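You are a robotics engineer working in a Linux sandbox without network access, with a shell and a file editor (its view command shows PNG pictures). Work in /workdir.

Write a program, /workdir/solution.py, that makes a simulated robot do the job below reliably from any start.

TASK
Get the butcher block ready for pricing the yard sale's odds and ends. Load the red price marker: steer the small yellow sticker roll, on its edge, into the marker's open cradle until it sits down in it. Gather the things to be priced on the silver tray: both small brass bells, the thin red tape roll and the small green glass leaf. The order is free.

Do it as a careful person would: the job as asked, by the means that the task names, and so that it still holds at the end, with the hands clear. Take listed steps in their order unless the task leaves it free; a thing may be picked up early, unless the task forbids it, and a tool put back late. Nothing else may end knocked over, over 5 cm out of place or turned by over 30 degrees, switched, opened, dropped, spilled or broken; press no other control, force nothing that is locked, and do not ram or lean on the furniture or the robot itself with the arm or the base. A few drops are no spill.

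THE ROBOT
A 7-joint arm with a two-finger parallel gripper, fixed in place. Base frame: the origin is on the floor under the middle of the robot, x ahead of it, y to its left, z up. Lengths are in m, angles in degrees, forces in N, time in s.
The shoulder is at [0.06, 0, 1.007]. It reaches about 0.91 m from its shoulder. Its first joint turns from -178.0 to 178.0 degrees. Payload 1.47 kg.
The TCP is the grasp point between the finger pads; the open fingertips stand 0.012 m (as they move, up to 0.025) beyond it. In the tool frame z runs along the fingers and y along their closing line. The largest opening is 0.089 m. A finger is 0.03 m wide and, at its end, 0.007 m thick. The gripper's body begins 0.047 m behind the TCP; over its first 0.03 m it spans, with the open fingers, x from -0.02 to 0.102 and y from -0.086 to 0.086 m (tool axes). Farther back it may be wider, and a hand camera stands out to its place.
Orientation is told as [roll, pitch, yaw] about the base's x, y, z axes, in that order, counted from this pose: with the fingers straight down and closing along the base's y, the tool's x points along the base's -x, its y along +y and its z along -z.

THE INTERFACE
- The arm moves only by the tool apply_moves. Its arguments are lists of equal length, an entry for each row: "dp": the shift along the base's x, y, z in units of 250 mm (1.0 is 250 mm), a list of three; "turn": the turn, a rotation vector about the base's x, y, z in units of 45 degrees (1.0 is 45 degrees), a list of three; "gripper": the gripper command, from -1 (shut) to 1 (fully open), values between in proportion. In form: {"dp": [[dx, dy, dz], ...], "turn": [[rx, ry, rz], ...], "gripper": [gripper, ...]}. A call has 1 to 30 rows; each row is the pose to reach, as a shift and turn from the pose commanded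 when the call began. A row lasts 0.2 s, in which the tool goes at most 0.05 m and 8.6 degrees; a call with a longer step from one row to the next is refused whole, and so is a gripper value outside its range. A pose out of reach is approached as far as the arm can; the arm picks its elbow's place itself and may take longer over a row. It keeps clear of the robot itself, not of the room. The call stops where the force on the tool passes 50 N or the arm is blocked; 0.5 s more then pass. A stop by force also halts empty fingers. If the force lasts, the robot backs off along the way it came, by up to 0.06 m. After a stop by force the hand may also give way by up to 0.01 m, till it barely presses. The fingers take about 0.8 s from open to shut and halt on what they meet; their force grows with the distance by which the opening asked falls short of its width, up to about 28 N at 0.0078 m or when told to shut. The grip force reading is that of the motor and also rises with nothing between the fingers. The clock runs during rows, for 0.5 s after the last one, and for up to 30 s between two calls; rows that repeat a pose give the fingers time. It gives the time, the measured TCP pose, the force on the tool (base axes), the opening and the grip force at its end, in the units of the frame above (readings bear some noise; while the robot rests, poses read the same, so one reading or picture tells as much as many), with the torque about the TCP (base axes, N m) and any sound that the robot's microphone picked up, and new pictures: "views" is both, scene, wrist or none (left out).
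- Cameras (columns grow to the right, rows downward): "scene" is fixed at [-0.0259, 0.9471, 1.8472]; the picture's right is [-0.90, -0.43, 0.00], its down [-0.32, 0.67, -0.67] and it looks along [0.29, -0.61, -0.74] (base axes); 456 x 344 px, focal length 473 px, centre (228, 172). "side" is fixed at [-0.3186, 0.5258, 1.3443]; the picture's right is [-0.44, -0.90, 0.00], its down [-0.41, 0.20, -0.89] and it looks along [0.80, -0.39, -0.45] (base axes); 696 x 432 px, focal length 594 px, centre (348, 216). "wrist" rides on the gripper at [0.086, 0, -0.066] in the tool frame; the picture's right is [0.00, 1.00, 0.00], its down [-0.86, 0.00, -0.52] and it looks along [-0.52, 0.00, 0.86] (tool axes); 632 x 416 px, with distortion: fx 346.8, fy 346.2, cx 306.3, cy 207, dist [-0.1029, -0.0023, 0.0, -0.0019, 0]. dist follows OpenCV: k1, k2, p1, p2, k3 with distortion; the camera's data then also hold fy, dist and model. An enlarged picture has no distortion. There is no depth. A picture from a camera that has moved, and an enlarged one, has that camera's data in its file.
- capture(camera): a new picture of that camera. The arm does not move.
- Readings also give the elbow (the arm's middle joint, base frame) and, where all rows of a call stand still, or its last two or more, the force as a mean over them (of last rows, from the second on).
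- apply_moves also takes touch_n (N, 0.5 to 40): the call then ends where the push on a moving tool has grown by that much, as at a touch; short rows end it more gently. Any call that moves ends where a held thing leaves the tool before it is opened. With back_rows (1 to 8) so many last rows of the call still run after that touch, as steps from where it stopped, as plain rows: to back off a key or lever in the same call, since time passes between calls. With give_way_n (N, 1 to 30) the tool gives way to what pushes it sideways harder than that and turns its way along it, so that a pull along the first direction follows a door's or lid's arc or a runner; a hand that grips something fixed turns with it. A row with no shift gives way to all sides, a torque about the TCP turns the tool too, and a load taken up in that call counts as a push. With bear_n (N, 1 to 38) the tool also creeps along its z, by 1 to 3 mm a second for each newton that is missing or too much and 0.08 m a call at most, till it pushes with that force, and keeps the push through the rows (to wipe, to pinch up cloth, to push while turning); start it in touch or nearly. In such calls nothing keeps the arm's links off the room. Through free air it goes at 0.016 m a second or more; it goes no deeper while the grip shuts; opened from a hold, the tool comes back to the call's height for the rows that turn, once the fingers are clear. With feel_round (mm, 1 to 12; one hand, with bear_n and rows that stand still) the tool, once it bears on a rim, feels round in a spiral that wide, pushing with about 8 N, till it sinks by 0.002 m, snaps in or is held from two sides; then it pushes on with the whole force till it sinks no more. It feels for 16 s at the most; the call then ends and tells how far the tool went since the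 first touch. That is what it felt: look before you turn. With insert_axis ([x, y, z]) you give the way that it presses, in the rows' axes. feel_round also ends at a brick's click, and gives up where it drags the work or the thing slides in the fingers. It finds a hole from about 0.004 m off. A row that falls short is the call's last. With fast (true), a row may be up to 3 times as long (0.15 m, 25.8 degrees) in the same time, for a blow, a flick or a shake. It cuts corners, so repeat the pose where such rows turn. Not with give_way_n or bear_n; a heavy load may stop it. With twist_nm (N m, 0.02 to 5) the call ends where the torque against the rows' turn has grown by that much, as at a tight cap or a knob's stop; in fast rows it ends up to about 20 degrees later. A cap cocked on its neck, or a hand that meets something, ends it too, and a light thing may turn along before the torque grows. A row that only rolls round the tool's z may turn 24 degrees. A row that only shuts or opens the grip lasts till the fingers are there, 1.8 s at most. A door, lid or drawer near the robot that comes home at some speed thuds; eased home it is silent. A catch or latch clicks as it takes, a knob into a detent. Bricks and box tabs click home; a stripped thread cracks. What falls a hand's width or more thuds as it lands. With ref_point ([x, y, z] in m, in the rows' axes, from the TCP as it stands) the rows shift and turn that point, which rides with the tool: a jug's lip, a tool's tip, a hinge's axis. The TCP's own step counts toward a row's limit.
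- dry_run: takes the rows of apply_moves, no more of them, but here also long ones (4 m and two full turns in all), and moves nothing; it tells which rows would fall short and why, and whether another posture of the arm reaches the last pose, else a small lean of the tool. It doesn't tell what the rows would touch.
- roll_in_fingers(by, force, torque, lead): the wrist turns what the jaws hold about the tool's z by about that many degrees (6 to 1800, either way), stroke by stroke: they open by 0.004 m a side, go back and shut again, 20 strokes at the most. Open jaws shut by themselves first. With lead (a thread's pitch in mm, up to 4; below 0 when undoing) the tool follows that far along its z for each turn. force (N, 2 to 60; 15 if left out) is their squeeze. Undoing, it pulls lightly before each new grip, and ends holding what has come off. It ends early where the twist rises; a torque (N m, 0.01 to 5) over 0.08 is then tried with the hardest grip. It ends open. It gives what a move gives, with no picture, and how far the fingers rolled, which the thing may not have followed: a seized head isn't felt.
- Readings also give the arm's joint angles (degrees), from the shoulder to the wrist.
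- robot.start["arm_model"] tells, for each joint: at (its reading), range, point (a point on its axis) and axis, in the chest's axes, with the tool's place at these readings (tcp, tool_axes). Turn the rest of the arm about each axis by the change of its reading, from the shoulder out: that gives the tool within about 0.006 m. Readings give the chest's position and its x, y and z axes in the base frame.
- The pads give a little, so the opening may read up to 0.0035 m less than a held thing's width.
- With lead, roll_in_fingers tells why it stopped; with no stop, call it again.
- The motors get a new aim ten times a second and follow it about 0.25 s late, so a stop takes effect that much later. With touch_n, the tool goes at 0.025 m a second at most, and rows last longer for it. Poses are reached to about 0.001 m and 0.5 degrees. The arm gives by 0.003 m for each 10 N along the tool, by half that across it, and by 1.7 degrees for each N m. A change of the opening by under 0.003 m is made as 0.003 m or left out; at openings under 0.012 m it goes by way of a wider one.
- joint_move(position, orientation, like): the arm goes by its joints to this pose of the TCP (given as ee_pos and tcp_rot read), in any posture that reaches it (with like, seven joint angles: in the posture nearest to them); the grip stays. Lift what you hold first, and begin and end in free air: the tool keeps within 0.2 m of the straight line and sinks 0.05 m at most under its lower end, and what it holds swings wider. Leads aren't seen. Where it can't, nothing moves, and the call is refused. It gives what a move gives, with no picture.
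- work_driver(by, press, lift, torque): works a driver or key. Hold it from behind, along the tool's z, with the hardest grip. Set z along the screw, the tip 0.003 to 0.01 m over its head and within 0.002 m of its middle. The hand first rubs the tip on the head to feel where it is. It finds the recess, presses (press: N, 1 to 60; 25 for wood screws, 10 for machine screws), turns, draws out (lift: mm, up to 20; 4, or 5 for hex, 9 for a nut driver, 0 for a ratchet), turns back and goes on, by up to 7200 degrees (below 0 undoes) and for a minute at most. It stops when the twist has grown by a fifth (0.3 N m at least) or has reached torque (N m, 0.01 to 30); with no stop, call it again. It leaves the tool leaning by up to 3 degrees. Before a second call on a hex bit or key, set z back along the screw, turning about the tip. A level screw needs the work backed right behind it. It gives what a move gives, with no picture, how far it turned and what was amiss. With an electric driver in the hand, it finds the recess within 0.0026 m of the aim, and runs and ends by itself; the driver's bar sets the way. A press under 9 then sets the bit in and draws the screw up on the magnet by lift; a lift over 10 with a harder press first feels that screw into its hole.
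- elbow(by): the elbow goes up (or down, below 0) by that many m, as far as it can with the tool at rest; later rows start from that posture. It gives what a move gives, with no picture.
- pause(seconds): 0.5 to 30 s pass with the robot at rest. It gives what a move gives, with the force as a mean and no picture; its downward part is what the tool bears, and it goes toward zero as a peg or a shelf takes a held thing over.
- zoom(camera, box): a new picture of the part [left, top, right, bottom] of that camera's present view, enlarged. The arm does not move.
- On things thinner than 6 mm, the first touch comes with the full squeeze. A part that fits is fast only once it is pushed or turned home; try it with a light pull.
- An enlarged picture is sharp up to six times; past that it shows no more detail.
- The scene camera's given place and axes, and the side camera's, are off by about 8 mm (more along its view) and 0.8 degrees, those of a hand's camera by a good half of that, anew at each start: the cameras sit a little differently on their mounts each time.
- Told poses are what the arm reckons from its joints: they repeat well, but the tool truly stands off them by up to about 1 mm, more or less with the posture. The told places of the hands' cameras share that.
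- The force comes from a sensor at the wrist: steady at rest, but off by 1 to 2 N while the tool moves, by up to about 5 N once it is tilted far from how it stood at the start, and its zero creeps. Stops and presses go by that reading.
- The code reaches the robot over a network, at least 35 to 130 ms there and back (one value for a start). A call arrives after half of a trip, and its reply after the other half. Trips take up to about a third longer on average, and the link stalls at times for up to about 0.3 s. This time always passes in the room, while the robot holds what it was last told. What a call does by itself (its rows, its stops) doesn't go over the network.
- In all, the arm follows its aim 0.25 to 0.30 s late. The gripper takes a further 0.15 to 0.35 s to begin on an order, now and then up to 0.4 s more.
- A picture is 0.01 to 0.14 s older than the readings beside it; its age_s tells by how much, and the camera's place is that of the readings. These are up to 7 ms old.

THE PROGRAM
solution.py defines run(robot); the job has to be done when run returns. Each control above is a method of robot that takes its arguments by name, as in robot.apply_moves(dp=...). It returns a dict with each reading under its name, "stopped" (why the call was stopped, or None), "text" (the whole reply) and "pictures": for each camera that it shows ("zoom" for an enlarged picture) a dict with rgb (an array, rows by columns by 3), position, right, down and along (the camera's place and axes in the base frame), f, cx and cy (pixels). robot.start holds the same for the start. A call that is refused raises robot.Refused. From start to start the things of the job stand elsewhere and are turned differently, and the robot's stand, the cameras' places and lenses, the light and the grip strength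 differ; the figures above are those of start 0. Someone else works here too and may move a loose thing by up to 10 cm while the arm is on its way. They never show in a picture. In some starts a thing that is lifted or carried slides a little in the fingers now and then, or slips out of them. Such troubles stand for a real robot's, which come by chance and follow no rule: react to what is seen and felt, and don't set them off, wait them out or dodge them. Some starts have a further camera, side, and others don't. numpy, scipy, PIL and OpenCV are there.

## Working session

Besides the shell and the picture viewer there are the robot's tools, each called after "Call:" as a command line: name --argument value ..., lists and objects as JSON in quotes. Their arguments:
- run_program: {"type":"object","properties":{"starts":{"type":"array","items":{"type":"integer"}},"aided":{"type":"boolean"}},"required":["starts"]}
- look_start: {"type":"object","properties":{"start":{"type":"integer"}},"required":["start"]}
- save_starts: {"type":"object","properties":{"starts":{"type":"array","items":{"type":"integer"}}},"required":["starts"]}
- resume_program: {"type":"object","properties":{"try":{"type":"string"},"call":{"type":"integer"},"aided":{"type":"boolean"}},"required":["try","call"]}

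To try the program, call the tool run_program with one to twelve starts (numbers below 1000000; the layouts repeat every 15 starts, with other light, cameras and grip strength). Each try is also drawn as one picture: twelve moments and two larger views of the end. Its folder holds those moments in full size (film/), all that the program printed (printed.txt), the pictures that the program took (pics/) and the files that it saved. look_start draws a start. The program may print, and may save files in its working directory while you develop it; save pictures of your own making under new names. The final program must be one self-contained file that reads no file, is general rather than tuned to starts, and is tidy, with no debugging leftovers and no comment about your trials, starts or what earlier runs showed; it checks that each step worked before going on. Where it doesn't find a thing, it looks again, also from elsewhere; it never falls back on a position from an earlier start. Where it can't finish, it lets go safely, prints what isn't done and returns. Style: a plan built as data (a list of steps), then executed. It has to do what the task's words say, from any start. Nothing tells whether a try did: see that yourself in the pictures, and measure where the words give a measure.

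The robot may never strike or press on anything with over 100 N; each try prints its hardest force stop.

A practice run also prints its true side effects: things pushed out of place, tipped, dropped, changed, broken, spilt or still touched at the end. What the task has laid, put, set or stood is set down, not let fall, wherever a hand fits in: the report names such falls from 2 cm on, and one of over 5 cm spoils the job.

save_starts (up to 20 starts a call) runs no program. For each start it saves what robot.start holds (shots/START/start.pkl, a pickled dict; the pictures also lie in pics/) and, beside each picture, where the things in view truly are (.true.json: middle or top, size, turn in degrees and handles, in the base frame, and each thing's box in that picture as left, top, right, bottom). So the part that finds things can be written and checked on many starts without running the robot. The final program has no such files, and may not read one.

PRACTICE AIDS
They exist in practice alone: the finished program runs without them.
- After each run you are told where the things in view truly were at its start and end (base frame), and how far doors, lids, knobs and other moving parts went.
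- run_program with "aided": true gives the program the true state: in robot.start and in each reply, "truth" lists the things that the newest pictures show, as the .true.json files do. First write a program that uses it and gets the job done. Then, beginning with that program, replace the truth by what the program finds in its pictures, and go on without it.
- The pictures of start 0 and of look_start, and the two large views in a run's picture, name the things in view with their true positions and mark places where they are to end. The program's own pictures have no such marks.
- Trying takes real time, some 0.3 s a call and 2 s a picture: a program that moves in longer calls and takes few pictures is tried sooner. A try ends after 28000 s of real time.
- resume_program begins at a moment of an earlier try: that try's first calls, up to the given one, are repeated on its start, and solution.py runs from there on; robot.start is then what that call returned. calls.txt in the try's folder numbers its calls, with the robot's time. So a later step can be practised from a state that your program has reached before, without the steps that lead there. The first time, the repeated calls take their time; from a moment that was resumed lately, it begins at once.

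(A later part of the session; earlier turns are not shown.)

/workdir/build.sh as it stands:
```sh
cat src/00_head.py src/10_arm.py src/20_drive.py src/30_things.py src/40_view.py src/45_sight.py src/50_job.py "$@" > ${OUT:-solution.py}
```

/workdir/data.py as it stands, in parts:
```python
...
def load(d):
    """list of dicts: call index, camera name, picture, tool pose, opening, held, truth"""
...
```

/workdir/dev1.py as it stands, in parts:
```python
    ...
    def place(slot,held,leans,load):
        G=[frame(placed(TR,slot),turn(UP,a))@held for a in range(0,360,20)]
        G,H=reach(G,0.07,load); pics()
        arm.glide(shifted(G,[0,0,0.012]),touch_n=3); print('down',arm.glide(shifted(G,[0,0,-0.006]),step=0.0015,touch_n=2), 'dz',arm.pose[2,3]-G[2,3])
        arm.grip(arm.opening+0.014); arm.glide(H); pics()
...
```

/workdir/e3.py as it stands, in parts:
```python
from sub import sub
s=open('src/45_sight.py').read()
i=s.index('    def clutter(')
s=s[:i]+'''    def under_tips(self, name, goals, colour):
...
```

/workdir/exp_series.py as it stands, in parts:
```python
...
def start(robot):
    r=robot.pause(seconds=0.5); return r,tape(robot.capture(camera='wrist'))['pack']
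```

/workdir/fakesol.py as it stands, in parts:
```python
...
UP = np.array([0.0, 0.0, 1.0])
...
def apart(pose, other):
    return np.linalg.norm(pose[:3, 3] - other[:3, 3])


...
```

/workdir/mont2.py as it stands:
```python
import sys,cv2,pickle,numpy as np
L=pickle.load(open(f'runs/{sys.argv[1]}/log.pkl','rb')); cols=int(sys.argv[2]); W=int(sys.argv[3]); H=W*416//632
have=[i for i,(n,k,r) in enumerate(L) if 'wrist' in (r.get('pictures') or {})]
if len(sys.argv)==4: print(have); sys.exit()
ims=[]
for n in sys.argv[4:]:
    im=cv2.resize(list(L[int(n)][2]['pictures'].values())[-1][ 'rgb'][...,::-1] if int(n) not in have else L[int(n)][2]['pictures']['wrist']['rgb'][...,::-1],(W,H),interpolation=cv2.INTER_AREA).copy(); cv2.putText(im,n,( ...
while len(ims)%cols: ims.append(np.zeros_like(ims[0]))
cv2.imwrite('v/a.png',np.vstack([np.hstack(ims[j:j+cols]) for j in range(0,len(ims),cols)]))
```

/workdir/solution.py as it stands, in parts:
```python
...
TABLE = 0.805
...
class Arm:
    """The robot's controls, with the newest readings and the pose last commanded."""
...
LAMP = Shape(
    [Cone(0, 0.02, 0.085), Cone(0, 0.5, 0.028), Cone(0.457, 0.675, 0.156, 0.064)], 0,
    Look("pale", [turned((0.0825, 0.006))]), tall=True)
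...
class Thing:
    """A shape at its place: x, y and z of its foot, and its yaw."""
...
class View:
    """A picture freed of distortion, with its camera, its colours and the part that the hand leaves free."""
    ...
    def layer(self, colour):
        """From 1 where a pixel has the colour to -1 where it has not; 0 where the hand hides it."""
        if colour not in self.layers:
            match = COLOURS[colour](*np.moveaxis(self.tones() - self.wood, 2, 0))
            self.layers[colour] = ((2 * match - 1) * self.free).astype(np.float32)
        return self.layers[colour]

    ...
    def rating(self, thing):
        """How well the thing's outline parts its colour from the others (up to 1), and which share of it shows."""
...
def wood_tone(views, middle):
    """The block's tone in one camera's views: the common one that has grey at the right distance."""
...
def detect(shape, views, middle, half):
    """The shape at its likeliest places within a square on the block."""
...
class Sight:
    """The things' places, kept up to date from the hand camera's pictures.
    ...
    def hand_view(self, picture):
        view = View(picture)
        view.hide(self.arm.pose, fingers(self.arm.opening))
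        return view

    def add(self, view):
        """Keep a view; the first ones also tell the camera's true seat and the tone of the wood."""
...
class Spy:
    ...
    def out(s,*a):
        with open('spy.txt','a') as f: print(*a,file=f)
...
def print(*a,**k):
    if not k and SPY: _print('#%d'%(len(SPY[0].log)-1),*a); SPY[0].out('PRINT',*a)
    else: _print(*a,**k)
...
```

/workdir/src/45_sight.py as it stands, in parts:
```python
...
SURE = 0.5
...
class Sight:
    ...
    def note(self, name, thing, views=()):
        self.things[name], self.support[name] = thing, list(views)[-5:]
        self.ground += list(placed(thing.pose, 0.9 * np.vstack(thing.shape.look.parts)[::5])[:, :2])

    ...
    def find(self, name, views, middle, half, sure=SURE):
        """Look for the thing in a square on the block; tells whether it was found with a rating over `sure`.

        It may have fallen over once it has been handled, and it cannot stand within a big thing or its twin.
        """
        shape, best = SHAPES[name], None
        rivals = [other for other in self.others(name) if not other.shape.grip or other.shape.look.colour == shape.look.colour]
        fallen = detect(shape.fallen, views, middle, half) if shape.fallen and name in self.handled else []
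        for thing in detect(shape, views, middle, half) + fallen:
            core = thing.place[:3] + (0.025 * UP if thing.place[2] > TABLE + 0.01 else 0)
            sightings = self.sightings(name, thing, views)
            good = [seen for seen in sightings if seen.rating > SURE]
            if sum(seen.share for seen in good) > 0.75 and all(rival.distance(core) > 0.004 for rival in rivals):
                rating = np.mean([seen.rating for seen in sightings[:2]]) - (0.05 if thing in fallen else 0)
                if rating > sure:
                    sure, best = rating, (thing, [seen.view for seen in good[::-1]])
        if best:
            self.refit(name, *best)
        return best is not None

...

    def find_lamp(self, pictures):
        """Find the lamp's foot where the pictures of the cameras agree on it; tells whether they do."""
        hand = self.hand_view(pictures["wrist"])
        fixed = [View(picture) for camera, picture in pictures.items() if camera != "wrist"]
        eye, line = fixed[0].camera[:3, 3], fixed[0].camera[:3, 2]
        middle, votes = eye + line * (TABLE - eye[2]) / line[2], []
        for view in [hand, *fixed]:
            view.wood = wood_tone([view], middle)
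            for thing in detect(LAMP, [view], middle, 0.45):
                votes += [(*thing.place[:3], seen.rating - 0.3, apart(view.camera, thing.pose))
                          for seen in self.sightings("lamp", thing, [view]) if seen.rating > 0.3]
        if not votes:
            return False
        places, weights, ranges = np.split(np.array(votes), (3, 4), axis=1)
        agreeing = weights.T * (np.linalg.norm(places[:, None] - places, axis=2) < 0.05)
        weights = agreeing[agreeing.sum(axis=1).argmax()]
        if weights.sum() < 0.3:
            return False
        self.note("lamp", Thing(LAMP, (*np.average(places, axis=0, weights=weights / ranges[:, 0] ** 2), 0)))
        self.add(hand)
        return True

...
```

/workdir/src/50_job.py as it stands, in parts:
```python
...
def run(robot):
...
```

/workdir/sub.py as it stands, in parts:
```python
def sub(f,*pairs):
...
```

View /workdir/runs/021_start96/film.png

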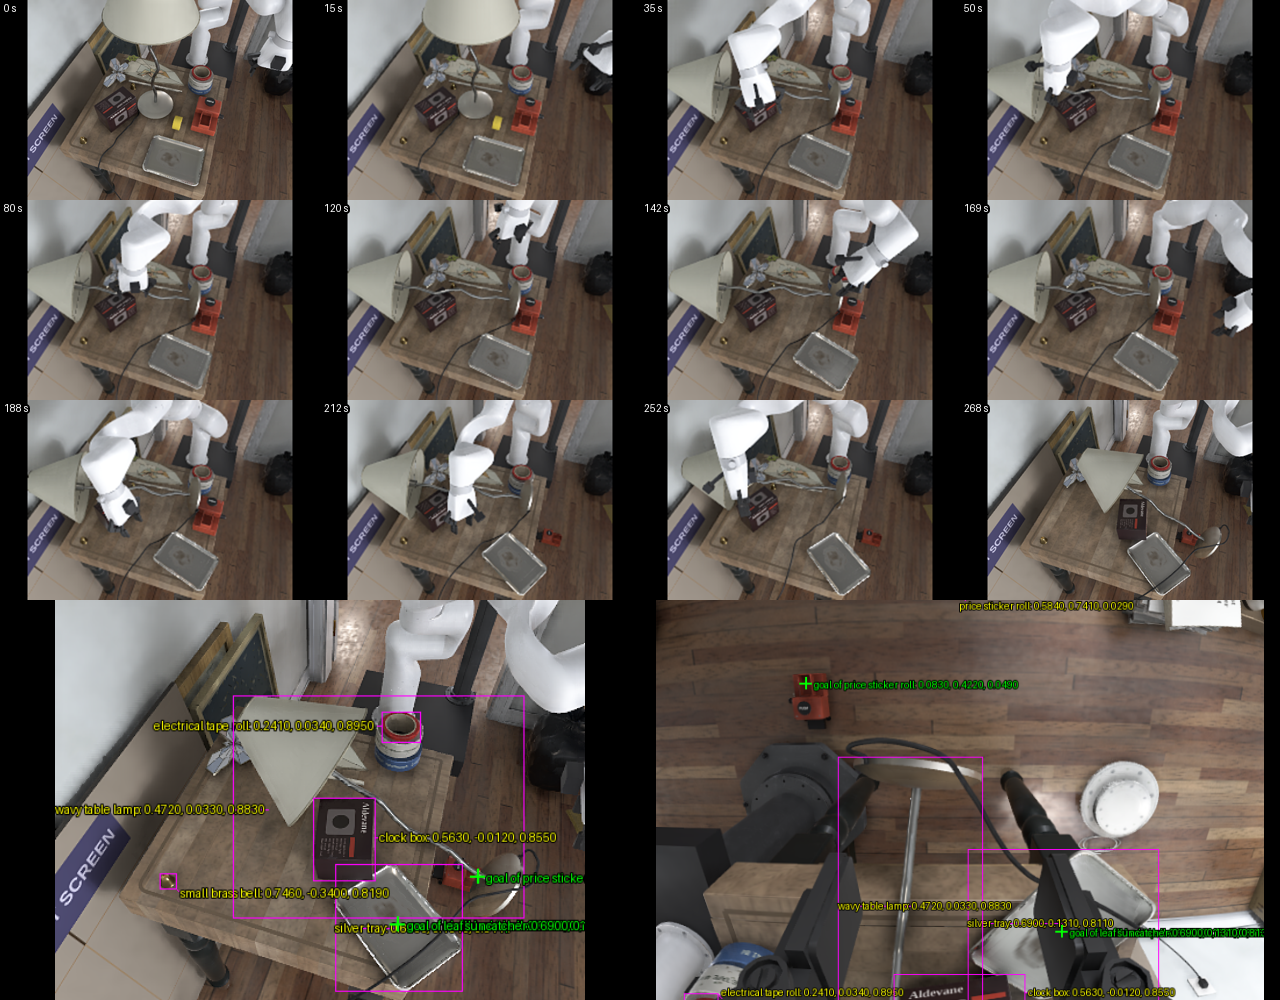

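```bash
cd /workdir && sh build.sh && cat > t24.py <<'E'
import pickle,sys,numpy as np,cv2
from solution import *
np.set_printoptions(precision=3,suppress=True)
L=pickle.load(open('runs/021_start96/log.pkl','rb')); st=L[0][2]
class R: start=st
arm=Arm(R); s=Sight(R,arm)
pictures=st['pictures']
hand = s.hand_view(pictures["wrist"])
fixed = [View(picture) for camera, picture in pictures.items() if camera != "wrist"]
eye, line = fixed[0].camera[:3, 3], fixed[0].camera[:3, 2]
middle= eye + line * (TABLE - eye[2]) / line[2]
print(middle,list(pictures))
ims=[]
for view in [hand,*fixed]:
    view.wood = wood_tone([view], middle); print(view.wood)
    for thing in detect(LAMP,[view],middle,0.45):
        print(thing.place,view.rating(thing))
    print('true',view.rating(Thing(LAMP,(0.476,-0.128,TABLE,0))))
    ims.append(np.vstack([cv2.resize(view.rgb[...,::-1],(456,344)),cv2.resize(cv2.cvtColor(np.uint8(127+127*view.layer('pale')),cv2.COLOR_GRAY2BGR),(456,344))]))
cv2.imwrite('v/a.png',np.hstack(ims))
E
python3 t24.py; ls shots | tr '\n' ' '
```

```text
[ 0.449 -0.102  0.805] ['scene', 'wrist', 'side']
[0.089 0.106 4.6  ]
[0.696 0.076 0.805 0.   ] (np.float32(0.519081), np.float64(0.3797773096599458))
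[ 0.705 -0.009  0.805  0.   ] (np.float32(0.5085821), np.float64(0.44558335845643654))
[ 0.483 -0.113  0.805  0.   ] (np.float32(0.8605575), np.float64(0.22222222222222218))
[0.712 0.09  0.805 0.   ] (np.float32(0.49120298), np.float64(0.41163726400495204))
true (0.0, 0.0)
[0.123 0.143 4.278]
[ 0.48  -0.114  0.805  0.   ] (np.float32(0.8220799), np.float64(1.0))
[0.709 0.07  0.805 0.   ] (np.float32(0.4537109), np.float64(1.0))
[0.709 0.007 0.805 0.   ] (np.float32(0.43953526), np.float64(1.0))
[0.708 0.008 0.805 0.   ] (np.float32(0.43834785), np.float64(1.0))
true (np.float32(0.35365424), np.float64(1.0))
[0.122 0.129 4.565]
[0.712 0.057 0.805 0.   ] (np.float32(0.37025014), np.float64(1.0))
[ 0.711 -0.018  0.805  0.   ] (np.float32(0.35101005), np.float64(1.0))
[0.713 0.057 0.805 0.   ] (np.float32(0.36946356), np.float64(1.0))
[0.136 0.106 0.805 0.   ] (np.float32(0.26561904), np.float64(1.0))
true (np.float32(0.19725427), np.float64(1.0))
0 1 10 11 12 13 14 2 3 4 5 6 7 8 9 
```

View /workdir/v/a.png

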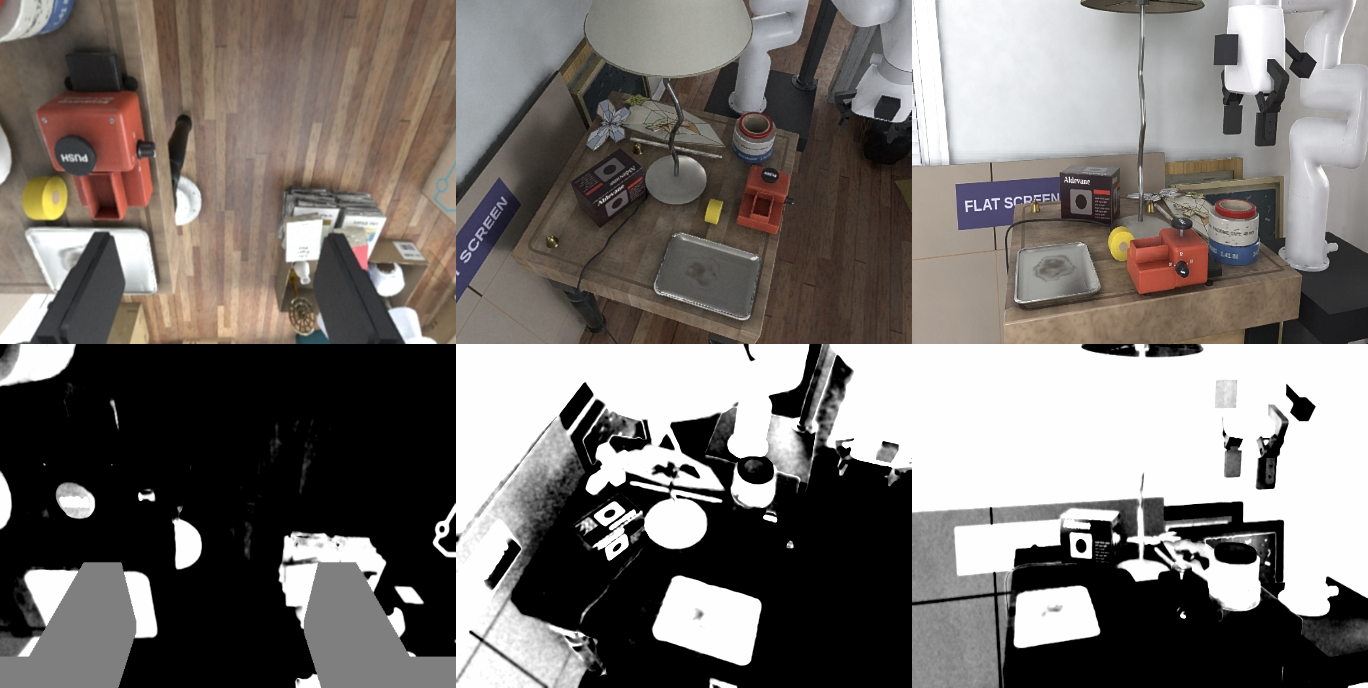

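Call:
save_starts --starts '[200,201,202,203,204,205,206,207,208,209,210,211,212,213,214,215,216,217,218,219]'

```text
shots/200: start.pkl, pics/000_scene.true.json, pics/000_wrist.true.json, pics/000_side.true.json
shots/201: start.pkl, pics/000_scene.true.json, pics/000_wrist.true.json, pics/000_side.true.json
shots/202: start.pkl, pics/000_scene.true.json, pics/000_wrist.true.json, pics/000_side.true.json
shots/203: start.pkl, pics/000_scene.true.json, pics/000_wrist.true.json, pics/000_side.true.json
shots/204: start.pkl, pics/000_scene.true.json, pics/000_wrist.true.json, pics/000_side.true.json
shots/205: start.pkl, pics/000_scene.true.json, pics/000_wrist.true.json, pics/000_side.true.json
shots/206: start.pkl, pics/000_scene.true.json, pics/000_wrist.true.json, pics/000_side.true.json
shots/207: start.pkl, pics/000_scene.true.json, pics/000_wrist.true.json, pics/000_side.true.json
shots/208: start.pkl, pics/000_scene.true.json, pics/000_wrist.true.json, pics/000_side.true.json
shots/209: start.pkl, pics/000_scene.true.json, pics/000_wrist.true.json, pics/000_side.true.json
shots/210: start.pkl, pics/000_scene.true.json, pics/000_wrist.true.json, pics/000_side.true.json
shots/211: start.pkl, pics/000_scene.true.json, pics/000_wrist.true.json, pics/000_side.true.json
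shots/212: start.pkl, pics/000_scene.true.json, pics/000_wrist.true.json, pics/000_side.true.json
shots/213: start.pkl, pics/000_scene.true.json, pics/000_wrist.true.json, pics/000_side.true.json
shots/214: start.pkl, pics/000_scene.true.json, pics/000_wrist.true.json, pics/000_side.true.json
shots/215: start.pkl, pics/000_scene.true.json, pics/000_wrist.true.json, pics/000_side.true.json
shots/216: start.pkl, pics/000_scene.true.json, pics/000_wrist.true.json, pics/000_side.true.json
shots/217: start.pkl, pics/000_scene.true.json, pics/000_wrist.true.json, pics/000_side.true.json
shots/218: start.pkl, pics/000_scene.true.json, pics/000_wrist.true.json, pics/000_side.true.json
shots/219: start.pkl, pics/000_scene.true.json, pics/000_wrist.true.json, pics/000_side.true.json
```

Call:
save_starts --starts '[306,321,336,351,366,381,396,411,426,441,456,471,486,501,516,531,546,561,576,591]'

```text
shots/306: start.pkl, pics/000_scene.true.json, pics/000_wrist.true.json, pics/000_side.true.json
shots/321: start.pkl, pics/000_scene.true.json, pics/000_wrist.true.json, pics/000_side.true.json
shots/336: start.pkl, pics/000_scene.true.json, pics/000_wrist.true.json, pics/000_side.true.json
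shots/351: start.pkl, pics/000_scene.true.json, pics/000_wrist.true.json, pics/000_side.true.json
shots/366: start.pkl, pics/000_scene.true.json, pics/000_wrist.true.json, pics/000_side.true.json
shots/381: start.pkl, pics/000_scene.true.json, pics/000_wrist.true.json, pics/000_side.true.json
shots/396: start.pkl, pics/000_scene.true.json, pics/000_wrist.true.json, pics/000_side.true.json
shots/411: start.pkl, pics/000_scene.true.json, pics/000_wrist.true.json, pics/000_side.true.json
shots/426: start.pkl, pics/000_scene.true.json, pics/000_wrist.true.json, pics/000_side.true.json
shots/441: start.pkl, pics/000_scene.true.json, pics/000_wrist.true.json, pics/000_side.true.json
shots/456: start.pkl, pics/000_scene.true.json, pics/000_wrist.true.json, pics/000_side.true.json
shots/471: start.pkl, pics/000_scene.true.json, pics/000_wrist.true.json, pics/000_side.true.json
shots/486: start.pkl, pics/000_scene.true.json, pics/000_wrist.true.json, pics/000_side.true.json
shots/501: start.pkl, pics/000_scene.true.json, pics/000_wrist.true.json, pics/000_side.true.json
shots/516: start.pkl, pics/000_scene.true.json, pics/000_wrist.true.json, pics/000_side.true.json
shots/531: start.pkl, pics/000_scene.true.json, pics/000_wrist.true.json, pics/000_side.true.json
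shots/546: start.pkl, pics/000_scene.true.json, pics/000_wrist.true.json, pics/000_side.true.json
shots/561: start.pkl, pics/000_scene.true.json, pics/000_wrist.true.json, pics/000_side.true.json
shots/576: start.pkl, pics/000_scene.true.json, pics/000_wrist.true.json, pics/000_side.true.json
shots/591: start.pkl, pics/000_scene.true.json, pics/000_wrist.true.json, pics/000_side.true.json
```

Call:
save_starts --starts '[220,221,222,223,224,225,226,227,228,229,230,232,233,234,235,236,237,238,239,240]'

```text
shots/220: start.pkl, pics/000_scene.true.json, pics/000_wrist.true.json, pics/000_side.true.json
shots/221: start.pkl, pics/000_scene.true.json, pics/000_wrist.true.json, pics/000_side.true.json
shots/222: start.pkl, pics/000_scene.true.json, pics/000_wrist.true.json, pics/000_side.true.json
shots/223: start.pkl, pics/000_scene.true.json, pics/000_wrist.true.json, pics/000_side.true.json
shots/224: start.pkl, pics/000_scene.true.json, pics/000_wrist.true.json, pics/000_side.true.json
shots/225: start.pkl, pics/000_scene.true.json, pics/000_wrist.true.json, pics/000_side.true.json
shots/226: start.pkl, pics/000_scene.true.json, pics/000_wrist.true.json, pics/000_side.true.json
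shots/227: start.pkl, pics/000_scene.true.json, pics/000_wrist.true.json, pics/000_side.true.json
shots/228: start.pkl, pics/000_scene.true.json, pics/000_wrist.true.json, pics/000_side.true.json
shots/229: start.pkl, pics/000_scene.true.json, pics/000_wrist.true.json, pics/000_side.true.json
shots/230: start.pkl, pics/000_scene.true.json, pics/000_wrist.true.json, pics/000_side.true.json
shots/232: start.pkl, pics/000_scene.true.json, pics/000_wrist.true.json, pics/000_side.true.json
shots/233: start.pkl, pics/000_scene.true.json, pics/000_wrist.true.json, pics/000_side.true.json
shots/234: start.pkl, pics/000_scene.true.json, pics/000_wrist.true.json, pics/000_side.true.json
shots/235: start.pkl, pics/000_scene.true.json, pics/000_wrist.true.json, pics/000_side.true.json
shots/236: start.pkl, pics/000_scene.true.json, pics/000_wrist.true.json, pics/000_side.true.json
shots/237: start.pkl, pics/000_scene.true.json, pics/000_wrist.true.json, pics/000_side.true.json
shots/238: start.pkl, pics/000_scene.true.json, pics/000_wrist.true.json, pics/000_side.true.json
shots/239: start.pkl, pics/000_scene.true.json, pics/000_wrist.true.json, pics/000_side.true.json
shots/240: start.pkl, pics/000_scene.true.json, pics/000_wrist.true.json, pics/000_side.true.json
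```

Call:
save_starts --starts '[241,242,243,244,245,247,248,249,250,251,252,253,254,255,256,257,258,259,260,262]'

```text
shots/241: start.pkl, pics/000_scene.true.json, pics/000_wrist.true.json, pics/000_side.true.json
shots/242: start.pkl, pics/000_scene.true.json, pics/000_wrist.true.json, pics/000_side.true.json
shots/243: start.pkl, pics/000_scene.true.json, pics/000_wrist.true.json, pics/000_side.true.json
shots/244: start.pkl, pics/000_scene.true.json, pics/000_wrist.true.json, pics/000_side.true.json
shots/245: start.pkl, pics/000_scene.true.json, pics/000_wrist.true.json, pics/000_side.true.json
shots/247: start.pkl, pics/000_scene.true.json, pics/000_wrist.true.json, pics/000_side.true.json
shots/248: start.pkl, pics/000_scene.true.json, pics/000_wrist.true.json, pics/000_side.true.json
shots/249: start.pkl, pics/000_scene.true.json, pics/000_wrist.true.json, pics/000_side.true.json
shots/250: start.pkl, pics/000_scene.true.json, pics/000_wrist.true.json, pics/000_side.true.json
shots/251: start.pkl, pics/000_scene.true.json, pics/000_wrist.true.json, pics/000_side.true.json
shots/252: start.pkl, pics/000_scene.true.json, pics/000_wrist.true.json, pics/000_side.true.json
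shots/253: start.pkl, pics/000_scene.true.json, pics/000_wrist.true.json, pics/000_side.true.json
shots/254: start.pkl, pics/000_scene.true.json, pics/000_wrist.true.json, pics/000_side.true.json
shots/255: start.pkl, pics/000_scene.true.json, pics/000_wrist.true.json, pics/000_side.true.json
shots/256: start.pkl, pics/000_scene.true.json, pics/000_wrist.true.json, pics/000_side.true.json
shots/257: start.pkl, pics/000_scene.true.json, pics/000_wrist.true.json, pics/000_side.true.json
shots/258: start.pkl, pics/000_scene.true.json, pics/000_wrist.true.json, pics/000_side.true.json
shots/259: start.pkl, pics/000_scene.true.json, pics/000_wrist.true.json, pics/000_side.true.json
shots/260: start.pkl, pics/000_scene.true.json, pics/000_wrist.true.json, pics/000_side.true.json
shots/262: start.pkl, pics/000_scene.true.json, pics/000_wrist.true.json, pics/000_side.true.json
```

```bash
cd /workdir && cat > t25.py <<'E'
import pickle,sys,glob,json,os,numpy as np,cv2
from solution import *
np.set_printoptions(precision=3,suppress=True)
TRUE={}
for n in range(15):
    for f in glob.glob(f'shots/{n}/pics/*.true.json'):
        d=json.load(open(f)); d=d if isinstance(d,list) else d.get('things',d)
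        for t in (d if isinstance(d,list) else d.values()):
            if 'wavy table lamp' in str(t.get('name')): TRUE[n]=np.array(t['middle'][:2])
def starts():
    for f in sorted(glob.glob('shots/*/start.pkl')): yield int(f.split('/')[1]),pickle.load(open(f,'rb'))
    seen=set()
    for f in sorted(glob.glob('runs/0*/log.pkl')):
        n=int(f.split('start')[1].split('/')[0])
        if n>14 and n not in seen and f[5:8] in ('009','010','011','012','021'):
            seen.add(n); yield n,pickle.load(open(f,'rb'))[0][2]
if __name__=='__main__':
    S=dict(starts()); pickle.dump((S,TRUE),open('starts.pkl','wb')); print(len(S),TRUE,[n for n in S if 'side' not in S[n]['pictures']])
E
python3 t25.py || head -c 600 shots/0/pics/000_scene.true.json
```

```text
{"time_s": 0.0, "things": [{"name": "price sticker roll", "centre": [0.39, 0.26, 0.833], "size": [0.03, 0.057, 0.057], "yaw": 0.0, "tilt": 0, "foot_top_z": [0.805, 0.862], "box": [187, 194, 206, 217]}, {"name": "price marker cradle", "top": [0.28, 0.229, 0.854], "size": [0.034, 0.06], "yaw": 0.0}, {"name": "electrical tape roll", "centre": [0.347, 0.001, 0.895], "size": [0.092, 0.088, 0.012], "yaw": 0.0, "tilt": 0, "foot_top_z": [0.889, 0.901], "box": [234, 124, 265, 148]}, {"name": "silver tray", "centre": [0.36, 0.41, 0.811], "size": [0.22, 0.16, 0.012], "yaw": 0.0, "tilt": 0, "foot_top_z": Traceback (most recent call last):
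  File "/workdir/t25.py", line 9, in <module>
    if 'wavy table lamp' in str(t.get('name')): TRUE[n]=np.array(t['middle'][:2])
                                                                 ~^^^^^^^^^^
KeyError: 'middle'
```

```bash
cd /workdir && sed -i "s/t\['middle'\]/t['centre']/" t25.py && cp starts.pkl starts_old.pkl && python3 t25.py && cat > t26.py <<'E'
import pickle,sys,numpy as np,cv2
from solution import *
from multiprocessing import Pool
np.set_printoptions(precision=3,suppress=True)
S,TRUE=pickle.load(open('starts.pkl','rb'))
def one(n):
    st=S[n]
    class R: start=st
    arm=Arm(R); s=Sight(R,arm); pictures=st['pictures']
    views={c:(s.hand_view(p) if c=='wrist' else View(p)) for c,p in pictures.items()}
    eye, line = views['scene'].camera[:3, 3], views['scene'].camera[:3, 2]
    middle= eye + line * (TABLE - eye[2]) / line[2]; out={}
    for c,view in views.items():
        view.wood = wood_tone([view], middle)
        out[c]=[(*t.place[:2],*view.rating(t),np.linalg.norm(t.place[:2]-TRUE[n%15])) for t in detect(LAMP,[view],middle,0.45)]
    return n,out,middle
if __name__=='__main__':
    R=Pool(2).map(one,sorted(S)); pickle.dump(R,open('v/lamp.pkl','wb'))
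    for c in ('scene','side','wrist'):
        good=[max([(r,sh,e) for x,y,r,sh,e in o[c] if e<0.06],default=(0,0,0)) for n,o,m in R]
        bad=[max([(r,sh,e) for x,y,r,sh,e in o[c] if e>0.06 and sh>0.4],default=(0,0,0)) for n,o,m in R]
        good,bad=np.array(good),np.array(bad)
        print(c,'good',np.percentile(good[:,0],[0,2,5,10,25,50,100]),'err',np.percentile(good[:,2],[50,90,100]),'bad',np.percentile(bad[:,0],[50,90,95,98,100]))
        print('  worst good',[(R[i][0],good[i,0].round(2)) for i in np.argsort(good[:,0])[:6]],' worst bad',[(R[i][0],bad[i,0].round(2),bad[i,1].round(2)) for i in np.argsort(-bad[:,0])[:6]])
    print(np.array([m[:2]-TRUE[n%15] for n,o,m in R if n<15]).T)
E
OMP_NUM_THREADS=1 python3 t26.py | sed 's/np.float64//g'
```

```text
135 {0: array([0.528, 0.176]), 1: array([0.528, 0.176]), 2: array([0.528, 0.126]), 3: array([0.578, 0.226]), 4: array([0.528, 0.226]), 5: array([0.528, 0.176]), 6: array([ 0.476, -0.128]), 7: array([0.528, 0.176]), 8: array([0.528, 0.126]), 9: array([0.528, 0.176]), 10: array([0.528, 0.126]), 11: array([0.578, 0.126]), 12: array([0.528, 0.126]), 13: array([0.578, 0.176]), 14: array([0.578, 0.176])} []
scene good [0.    0.435 0.516 0.596 0.686 0.764 0.907] err [0.02  0.031 0.045] bad [0.424 0.459 0.465 0.51  0.561]
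  worst good [(13, (0.0)), (9, (0.43)), (2, (0.43)), (14, (0.44)), (85, (0.45)), (38, (0.46))]  worst bad [(233, (0.56), (1.0)), (254, (0.53), (1.0)), (18, (0.52), (1.0)), (91, (0.51), (1.0)), (220, (0.48), (1.0)), (0, (0.47), (1.0))]
side good [0.    0.    0.298 0.376 0.473 0.556 0.885] err [0.015 0.028 0.059] bad [0.424 0.491 0.51  0.555 0.571]
  worst good [(13, (0.0)), (14, (0.0)), (96, (0.0)), (531, (0.0)), (100, (0.13)), (80, (0.29))]  worst bad [(233, (0.57), (1.0)), (102, (0.57), (1.0)), (258, (0.56), (1.0)), (232, (0.55), (1.0)), (591, (0.54), (1.0)), (249, (0.52), (1.0))]
wrist good [0.727 0.737 0.768 0.785 0.825 0.865 0.959] err [0.014 0.02  0.03 ] bad [0.36  0.483 0.535 0.584 0.625]
  worst good [(69, (0.73)), (226, (0.73)), (591, (0.74)), (76, (0.74)), (256, (0.74)), (206, (0.75))]  worst bad [(29, (0.63), (0.42)), (471, (0.62), (0.69)), (501, (0.61), (0.58)), (226, (0.57), (0.53)), (232, (0.56), (0.42)), (216, (0.55), (0.76))]
[[-0.15  -0.095 -0.107 -0.05  -0.146 -0.067 -0.064 -0.098 -0.114 -0.109
  -0.092 -0.126 -0.174  0.016 -0.025]
 [-0.079 -0.099 -0.025 -0.156 -0.142 -0.075  0.055 -0.023  0.005 -0.125
  -0.022  0.031  0.003 -0.201 -0.174]]
```

```bash
cd /workdir && cat > t27.py <<'E'
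import pickle,numpy as np
np.set_printoptions(precision=2,suppress=True,linewidth=200)
R=pickle.load(open('v/lamp.pkl','rb'))
for cams in (('scene','side','wrist'),('scene','wrist')):
  for th,least in ((0.3,0.4),(0.4,0.15),(0.45,0.15),(0.5,0.15),(0.55,0.15)):
    rows=[]
    for n,o,m in R:
        c=[(x,y,e) for k in cams for x,y,r,sh,e in o[k]]
        sc=[sum(max([r-th for x,y,r,sh,e in o[k] if np.hypot(x-X,y-Y)<0.05 and sh>least]+[0]) for k in cams) for X,Y,E in c]
        rows.append((n,max([s for s,q in zip(sc,c) if q[2]<0.06]+[0]),max([s for s,q in zip(sc,c) if q[2]>0.1]+[0])))
    rows=np.array(rows); i=np.argsort(-rows[:,2]/np.maximum(rows[:,1],0.01))[:4]
    print(len(cams),th,'min good %.2f max bad %.2f'%(rows[:,1].min(),rows[:,2].max()),rows[i].ravel())
print('shares',sorted([(round(max([(r,sh) for x,y,r,sh,e in o['wrist'] if e<0.06])[1].item(),2),n%15) for n,o,m in R])[::6])
E
python3 t27.py; python3 - <<'E'
import pickle,cv2,numpy as np
S,T=pickle.load(open('/workdir/starts.pkl','rb'))
cv2.imwrite('/workdir/v/a.png',np.vstack([np.hstack([cv2.resize(S[n]['pictures'][c]['rgb'][...,::-1],(330,240),interpolation=cv2.INTER_AREA) for n in (13,9,233,471)]) for c in ('scene','wrist')]))
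E
```

```text
3 0.3 min good 0.52 max bad 0.58 [ 96.     0.52   0.42 501.     0.77   0.58 381.     0.92   0.45  85.     0.82   0.38]
3 0.4 min good 0.43 max bad 0.45 [203.     0.91   0.45  60.     1.21   0.45 260.     0.92   0.34 233.     1.03   0.33]
3 0.45 min good 0.37 max bad 0.40 [203.     0.76   0.4   60.     1.06   0.4  260.     0.81   0.29 233.     0.88   0.23]
3 0.5 min good 0.31 max bad 0.35 [203.     0.61   0.35  60.     0.91   0.35 260.     0.71   0.24 233.     0.75   0.13]
3 0.55 min good 0.25 max bad 0.30 [203.     0.51   0.3   60.     0.76   0.3  260.     0.61   0.19  29.     0.61   0.08]
2 0.3 min good 0.51 max bad 0.45 [501.     0.51   0.45  96.     0.52   0.35 381.     0.54   0.28 351.     0.77   0.31]
2 0.4 min good 0.43 max bad 0.45 [203.     0.81   0.45  60.     0.93   0.45 260.     0.91   0.34 226.     0.59   0.17]
2 0.45 min good 0.36 max bad 0.40 [203.     0.71   0.4   60.     0.83   0.4  260.     0.81   0.29 226.     0.49   0.12]
2 0.5 min good 0.31 max bad 0.35 [203.     0.61   0.35  60.     0.73   0.35 260.     0.71   0.24  29.     0.6    0.13]
2 0.55 min good 0.24 max bad 0.30 [203.     0.51   0.3   60.     0.63   0.3  260.     0.61   0.19  29.     0.5    0.08]
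shares [(0.22, 6), (0.56, 7), (0.72, 2), (0.8, 3), (0.86, 14), (0.92, 11), (0.97, 13), (1.0, 0), (1.0, 1), (1.0, 2), (1.0, 3), (1.0, 5), (1.0, 5), (1.0, 6), (1.0, 6), (1.0, 6), (1.0, 7), (1.0, 8), (1.0, 9), (1.0, 10), (1.0, 12), (1.0, 13), (1.0, 14)]
```

View /workdir/v/a.png

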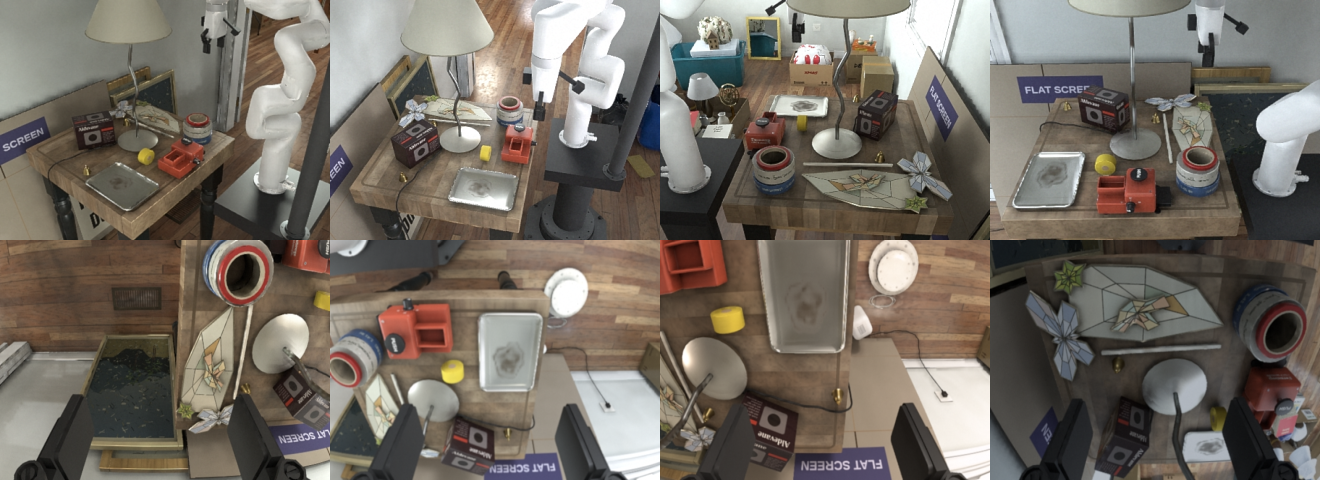

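```bash
cd /workdir && cat > t27.py <<'E'
import pickle,numpy as np
np.set_printoptions(precision=2,suppress=True,linewidth=200)
R=pickle.load(open('v/lamp.pkl','rb'))
for cams in (('scene','side','wrist'),('scene','wrist')):
  for th,pw in ((0.4,1),(0.45,1),(0.5,1),(0.45,0.5),(0.5,0.5)):
    rows=[]
    for n,o,m in R:
        c=[(x,y,e) for k in cams for x,y,r,sh,e in o[k]]
        sc=[sum(max([(r-th)*sh**pw for x,y,r,sh,e in o[k] if np.hypot(x-X,y-Y)<0.05]+[0]) for k in cams) for X,Y,E in c]
        rows.append((n,max([s for s,q in zip(sc,c) if q[2]<0.06]+[0]),max([s for s,q in zip(sc,c) if q[2]>0.1]+[0])))
    rows=np.array(rows); i=np.argsort(-rows[:,2]/np.maximum(rows[:,1],0.01))[:4]
    print(len(cams),th,pw,'min good %.2f max bad %.2f'%(rows[:,1].min(),rows[:,2].max()),rows[i].ravel())
E
python3 t27.py
```

```text
3 0.4 1 min good 0.43 max bad 0.33 [233.     0.98   0.33  85.     0.52   0.16 501.     0.75   0.19 591.     0.72   0.18]
3 0.45 1 min good 0.37 max bad 0.23 [233.     0.84   0.23 591.     0.57   0.09  85.     0.37   0.06 471.     0.93   0.14]
3 0.5 1 min good 0.31 max bad 0.13 [233.     0.71   0.13 203.     0.61   0.09 501.     0.51   0.06  60.     0.91   0.11]
3 0.45 0.5 min good 0.37 max bad 0.23 [233.     0.86   0.23 203.     0.76   0.2   60.     1.06   0.22 260.     0.81   0.16]
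3 0.5 0.5 min good 0.31 max bad 0.20 [203.     0.61   0.17  60.     0.91   0.2  260.     0.71   0.13 233.     0.73   0.13]
2 0.4 1 min good 0.42 max bad 0.17 [501.     0.59   0.17 351.     0.57   0.11  96.     0.52   0.1  233.     0.9    0.16]
2 0.45 1 min good 0.35 max bad 0.12 [501.     0.52   0.09  60.     0.83   0.12 471.     0.78   0.11 203.     0.71   0.1 ]
2 0.5 1 min good 0.31 max bad 0.11 [ 60.     0.73   0.11 203.     0.61   0.09 501.     0.45   0.06 471.     0.68   0.08]
2 0.45 0.5 min good 0.36 max bad 0.22 [203.     0.71   0.2   60.     0.83   0.22 260.     0.81   0.16 501.     0.62   0.12]
2 0.5 0.5 min good 0.31 max bad 0.20 [203.     0.61   0.17  60.     0.73   0.2  260.     0.71   0.13 501.     0.54   0.08]
```

```bash
cd /workdir && python3 - <<'E'
from sub import sub
sub('src/45_sight.py',(('    def find_lamp(self, pictures):','        self.note("lamp", Thing(LAMP, (*np.average'),'''    def find_lamp(self, pictures):
        """Find the lamp's foot by a vote among the cameras; tells whether the result is plain enough to move by."""
        hand = self.hand_view(pictures["wrist"])
        fixed = [View(picture) for camera, picture in pictures.items() if camera != "wrist"]
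        eye, line = fixed[0].camera[:3, 3], fixed[0].camera[:3, 2]
        middle, votes = eye + line * (TABLE - eye[2]) / line[2], []
        for view in [hand, *fixed]:
            view.wood = wood_tone([view], middle)
            choices = [(0, *middle, 1)]
            for thing in detect(LAMP, [view], middle, 0.45):
                rating, share = view.rating(thing)
                choices.append(((rating - SURE) * share, *thing.place[:3], apart(view.camera, thing.pose)))
            votes.append(max(choices))
        weights, places, ranges = np.split(np.array(votes), (1, 4), axis=1)
        agreeing = weights.T * (np.linalg.norm(places[:, None] - places, axis=2) < 0.05)
        weights = agreeing[agreeing.sum(axis=1).argmax()]
        if weights.sum() < 0.2:
            return False
'''))
E
sed -n '/def find_lamp/,/def find_all/p' src/45_sight.py | tail -9; cat sub.py
grep -n "NOTE second bell\|NOTE first bell\|PRINT" runs/021_start94/spy.txt | sed -n '12,34p' | cut -c1-150;  python3 mont2.py 021_start94 3 400
```

```text
        agreeing = weights.T * (np.linalg.norm(places[:, None] - places, axis=2) < 0.05)
        weights = agreeing[agreeing.sum(axis=1).argmax()]
        if weights.sum() < 0.2:
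            return False
        self.note("lamp", Thing(LAMP, (*np.average(places, axis=0, weights=weights / ranges[:, 0] ** 2), 0)))
        self.add(hand)
        return True

    def find_all(self):
def sub(f,*pairs):
    s=open(f).read()
    for a,b in pairs:
        if isinstance(a,tuple):
            i=s.index(a[0]); j=s.index(a[1],i); s=s[:i]+b+s[j:]
        else:
            assert s.count(a)==1,(f,a,s.count(a)); s=s.replace(a,b)
    open(f,'w').write(s)
115:NOTE second bell [0.5329 0.4523 0.805  0.    ] 0.62/1.00 0.79/1.00 0.69/1.00 0.80/1.00 0.62/1.00
126:PRINT TEST DROP second bell at [0.2937 0.3663 0.8349]
129:PRINT LOST second bell [0.2936 0.3663 0.8349]
130:PRINT second bell: the second bell is no longer in the fingers
133:NOTE second bell [0.4301 0.504  0.81   0.    ] 0.66/1.00
148:PRINT TEST DROP red tape roll at [0.2505 0.3954 0.9234]
151:PRINT LOST red tape roll [0.2505 0.3954 0.9234]
152:PRINT red tape roll: the red tape roll is no longer in the fingers
178:PRINT red tape roll: the red tape roll is nowhere to be seen
199:PRINT TEST DROP glass leaf at [0.4215 0.0486 0.9353]
202:PRINT LOST glass leaf [0.4217 0.0486 0.9353]
203:PRINT glass leaf: the glass leaf is no longer in the fingers
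224:PRINT glass leaf: the fingers shut to 41 mm on the glass leaf
235:PRINT glass leaf: the fingers shut to 40 mm on the glass leaf
246:PRINT glass leaf: the fingers shut to 39 mm on the glass leaf
260:PRINT glass leaf: the fingers shut to 40 mm on the glass leaf
268:PRINT #217 stopped in row 2: the held thing left the tool; the commanded pose is now the measured one
272:PRINT glass leaf: the fingers shut to 39 mm on the glass leaf
286:NOTE first bell [0.4299 0.5051 0.81   0.    ] 0.74/1.00 0.50/1.00
287:NOTE second bell [0.4296 0.5037 0.81   0.    ] 0.66/1.00 0.54/1.00
291:NOTE first bell [0.4299 0.505  0.81   0.    ] 0.74/1.00 0.50/1.00 0.71/1.00
292:NOTE second bell [0.4295 0.5043 0.81   0.    ] 0.66/1.00 0.54/1.00 0.70/1.00
293:PRINT red tape roll: the red tape roll is nowhere to be seen
[0, 8, 11, 20, 23, 28, 36, 42, 51, 65, 71, 77, 91, 96, 109, 111, 114, 117, 120, 127, 130, 139, 149, 164, 167, 171, 174, 183, 192, 201, 204, 213, 225, 228, 230, 233, 242, 251, 260, 269, 278, 288, 292, 303, 306, 308, 311, 319, 327, 331, 340, 350, 359, 368, 379, 382, 384, 387]
```

```bash
cd /workdir && python3 - <<'E'
from sub import sub
sub('src/45_sight.py',('core = thing.place[:3] + (0.025 * UP if thing.place[2] > TABLE + 0.01 else 0)','core = thing.place[:3] + (0.025 if thing.place[2] > TABLE + 0.01 else 0.007) * UP'))
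import pickle,cv2,numpy as np
def pics(run,ns):
    L=pickle.load(open(f'runs/{run}/log.pkl','rb')); have=[i for i,(n,k,r) in enumerate(L) if 'wrist' in (r.get('pictures') or {})]
    out=[]
    for n in ns:
        n=min(have,key=lambda i:abs(i-n)); im=cv2.resize(L[n][2]['pictures']['wrist']['rgb'][...,::-1],(440,290),interpolation=cv2.INTER_AREA).copy(); cv2.putText(im,f'{run[9:]}:{n}',(4,18),0,0.6,(0,255,255),2); out.append(im)
    return out
a=pics('021_start94',(174,183,201))+pics('021_start98',(128,131))+pics('021_start102',(93,))
cv2.imwrite('v/a.png',np.vstack([np.hstack(a[:3]),np.hstack(a[3:])]))
E
grep -n "NOTE glass\|SHORT" runs/021_start94/spy.txt | sed -n '14,28p' | cut -c1-120; grep "NOTE second" runs/021_start102/spy.txt | tail -2
```

```text
213:NOTE glass leaf [  0.4405   0.0244   0.8206 288.8554] 0.64/1.00 0.29/0.44 0.71/1.00
216:NOTE glass leaf [  0.4404   0.0248   0.8206 288.5554] 0.63/1.00 0.30/0.45 0.71/1.00 0.68/1.00
220:SHORT -8.2 None
227:NOTE glass leaf [  0.4366   0.0162   0.8206 286.7375] 0.13/0.32 0.69/1.00
231:SHORT -8.1 None
238:NOTE glass leaf [  0.4332   0.0122   0.8206 286.4538] 0.13/0.27 0.70/1.00
242:SHORT -8.0 None
249:NOTE glass leaf [  0.4271   0.0186   0.81   106.9463] 0.84/1.00
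252:NOTE glass leaf [  0.4272   0.0188   0.81   107.286 ] 0.84/1.00 0.77/1.00
256:SHORT -2.5 None
263:NOTE glass leaf [  0.432    0.027    0.81   105.6653] 0.83/1.00
267:SHORT -2.2 None
302:NOTE glass leaf [  0.4333   0.0306   0.81   103.9249] 0.83/1.00
306:SHORT -2.5 None
313:NOTE glass leaf [ 0.4389  0.039   0.81   99.691 ] 0.82/1.00
NOTE second bell [0.6497 0.0648 0.805  0.    ] 0.69/1.00 0.79/1.00 0.87/1.00 0.66/1.00
NOTE second bell [  0.6222   0.0773   0.805  246.7783] 0.70/1.00
```

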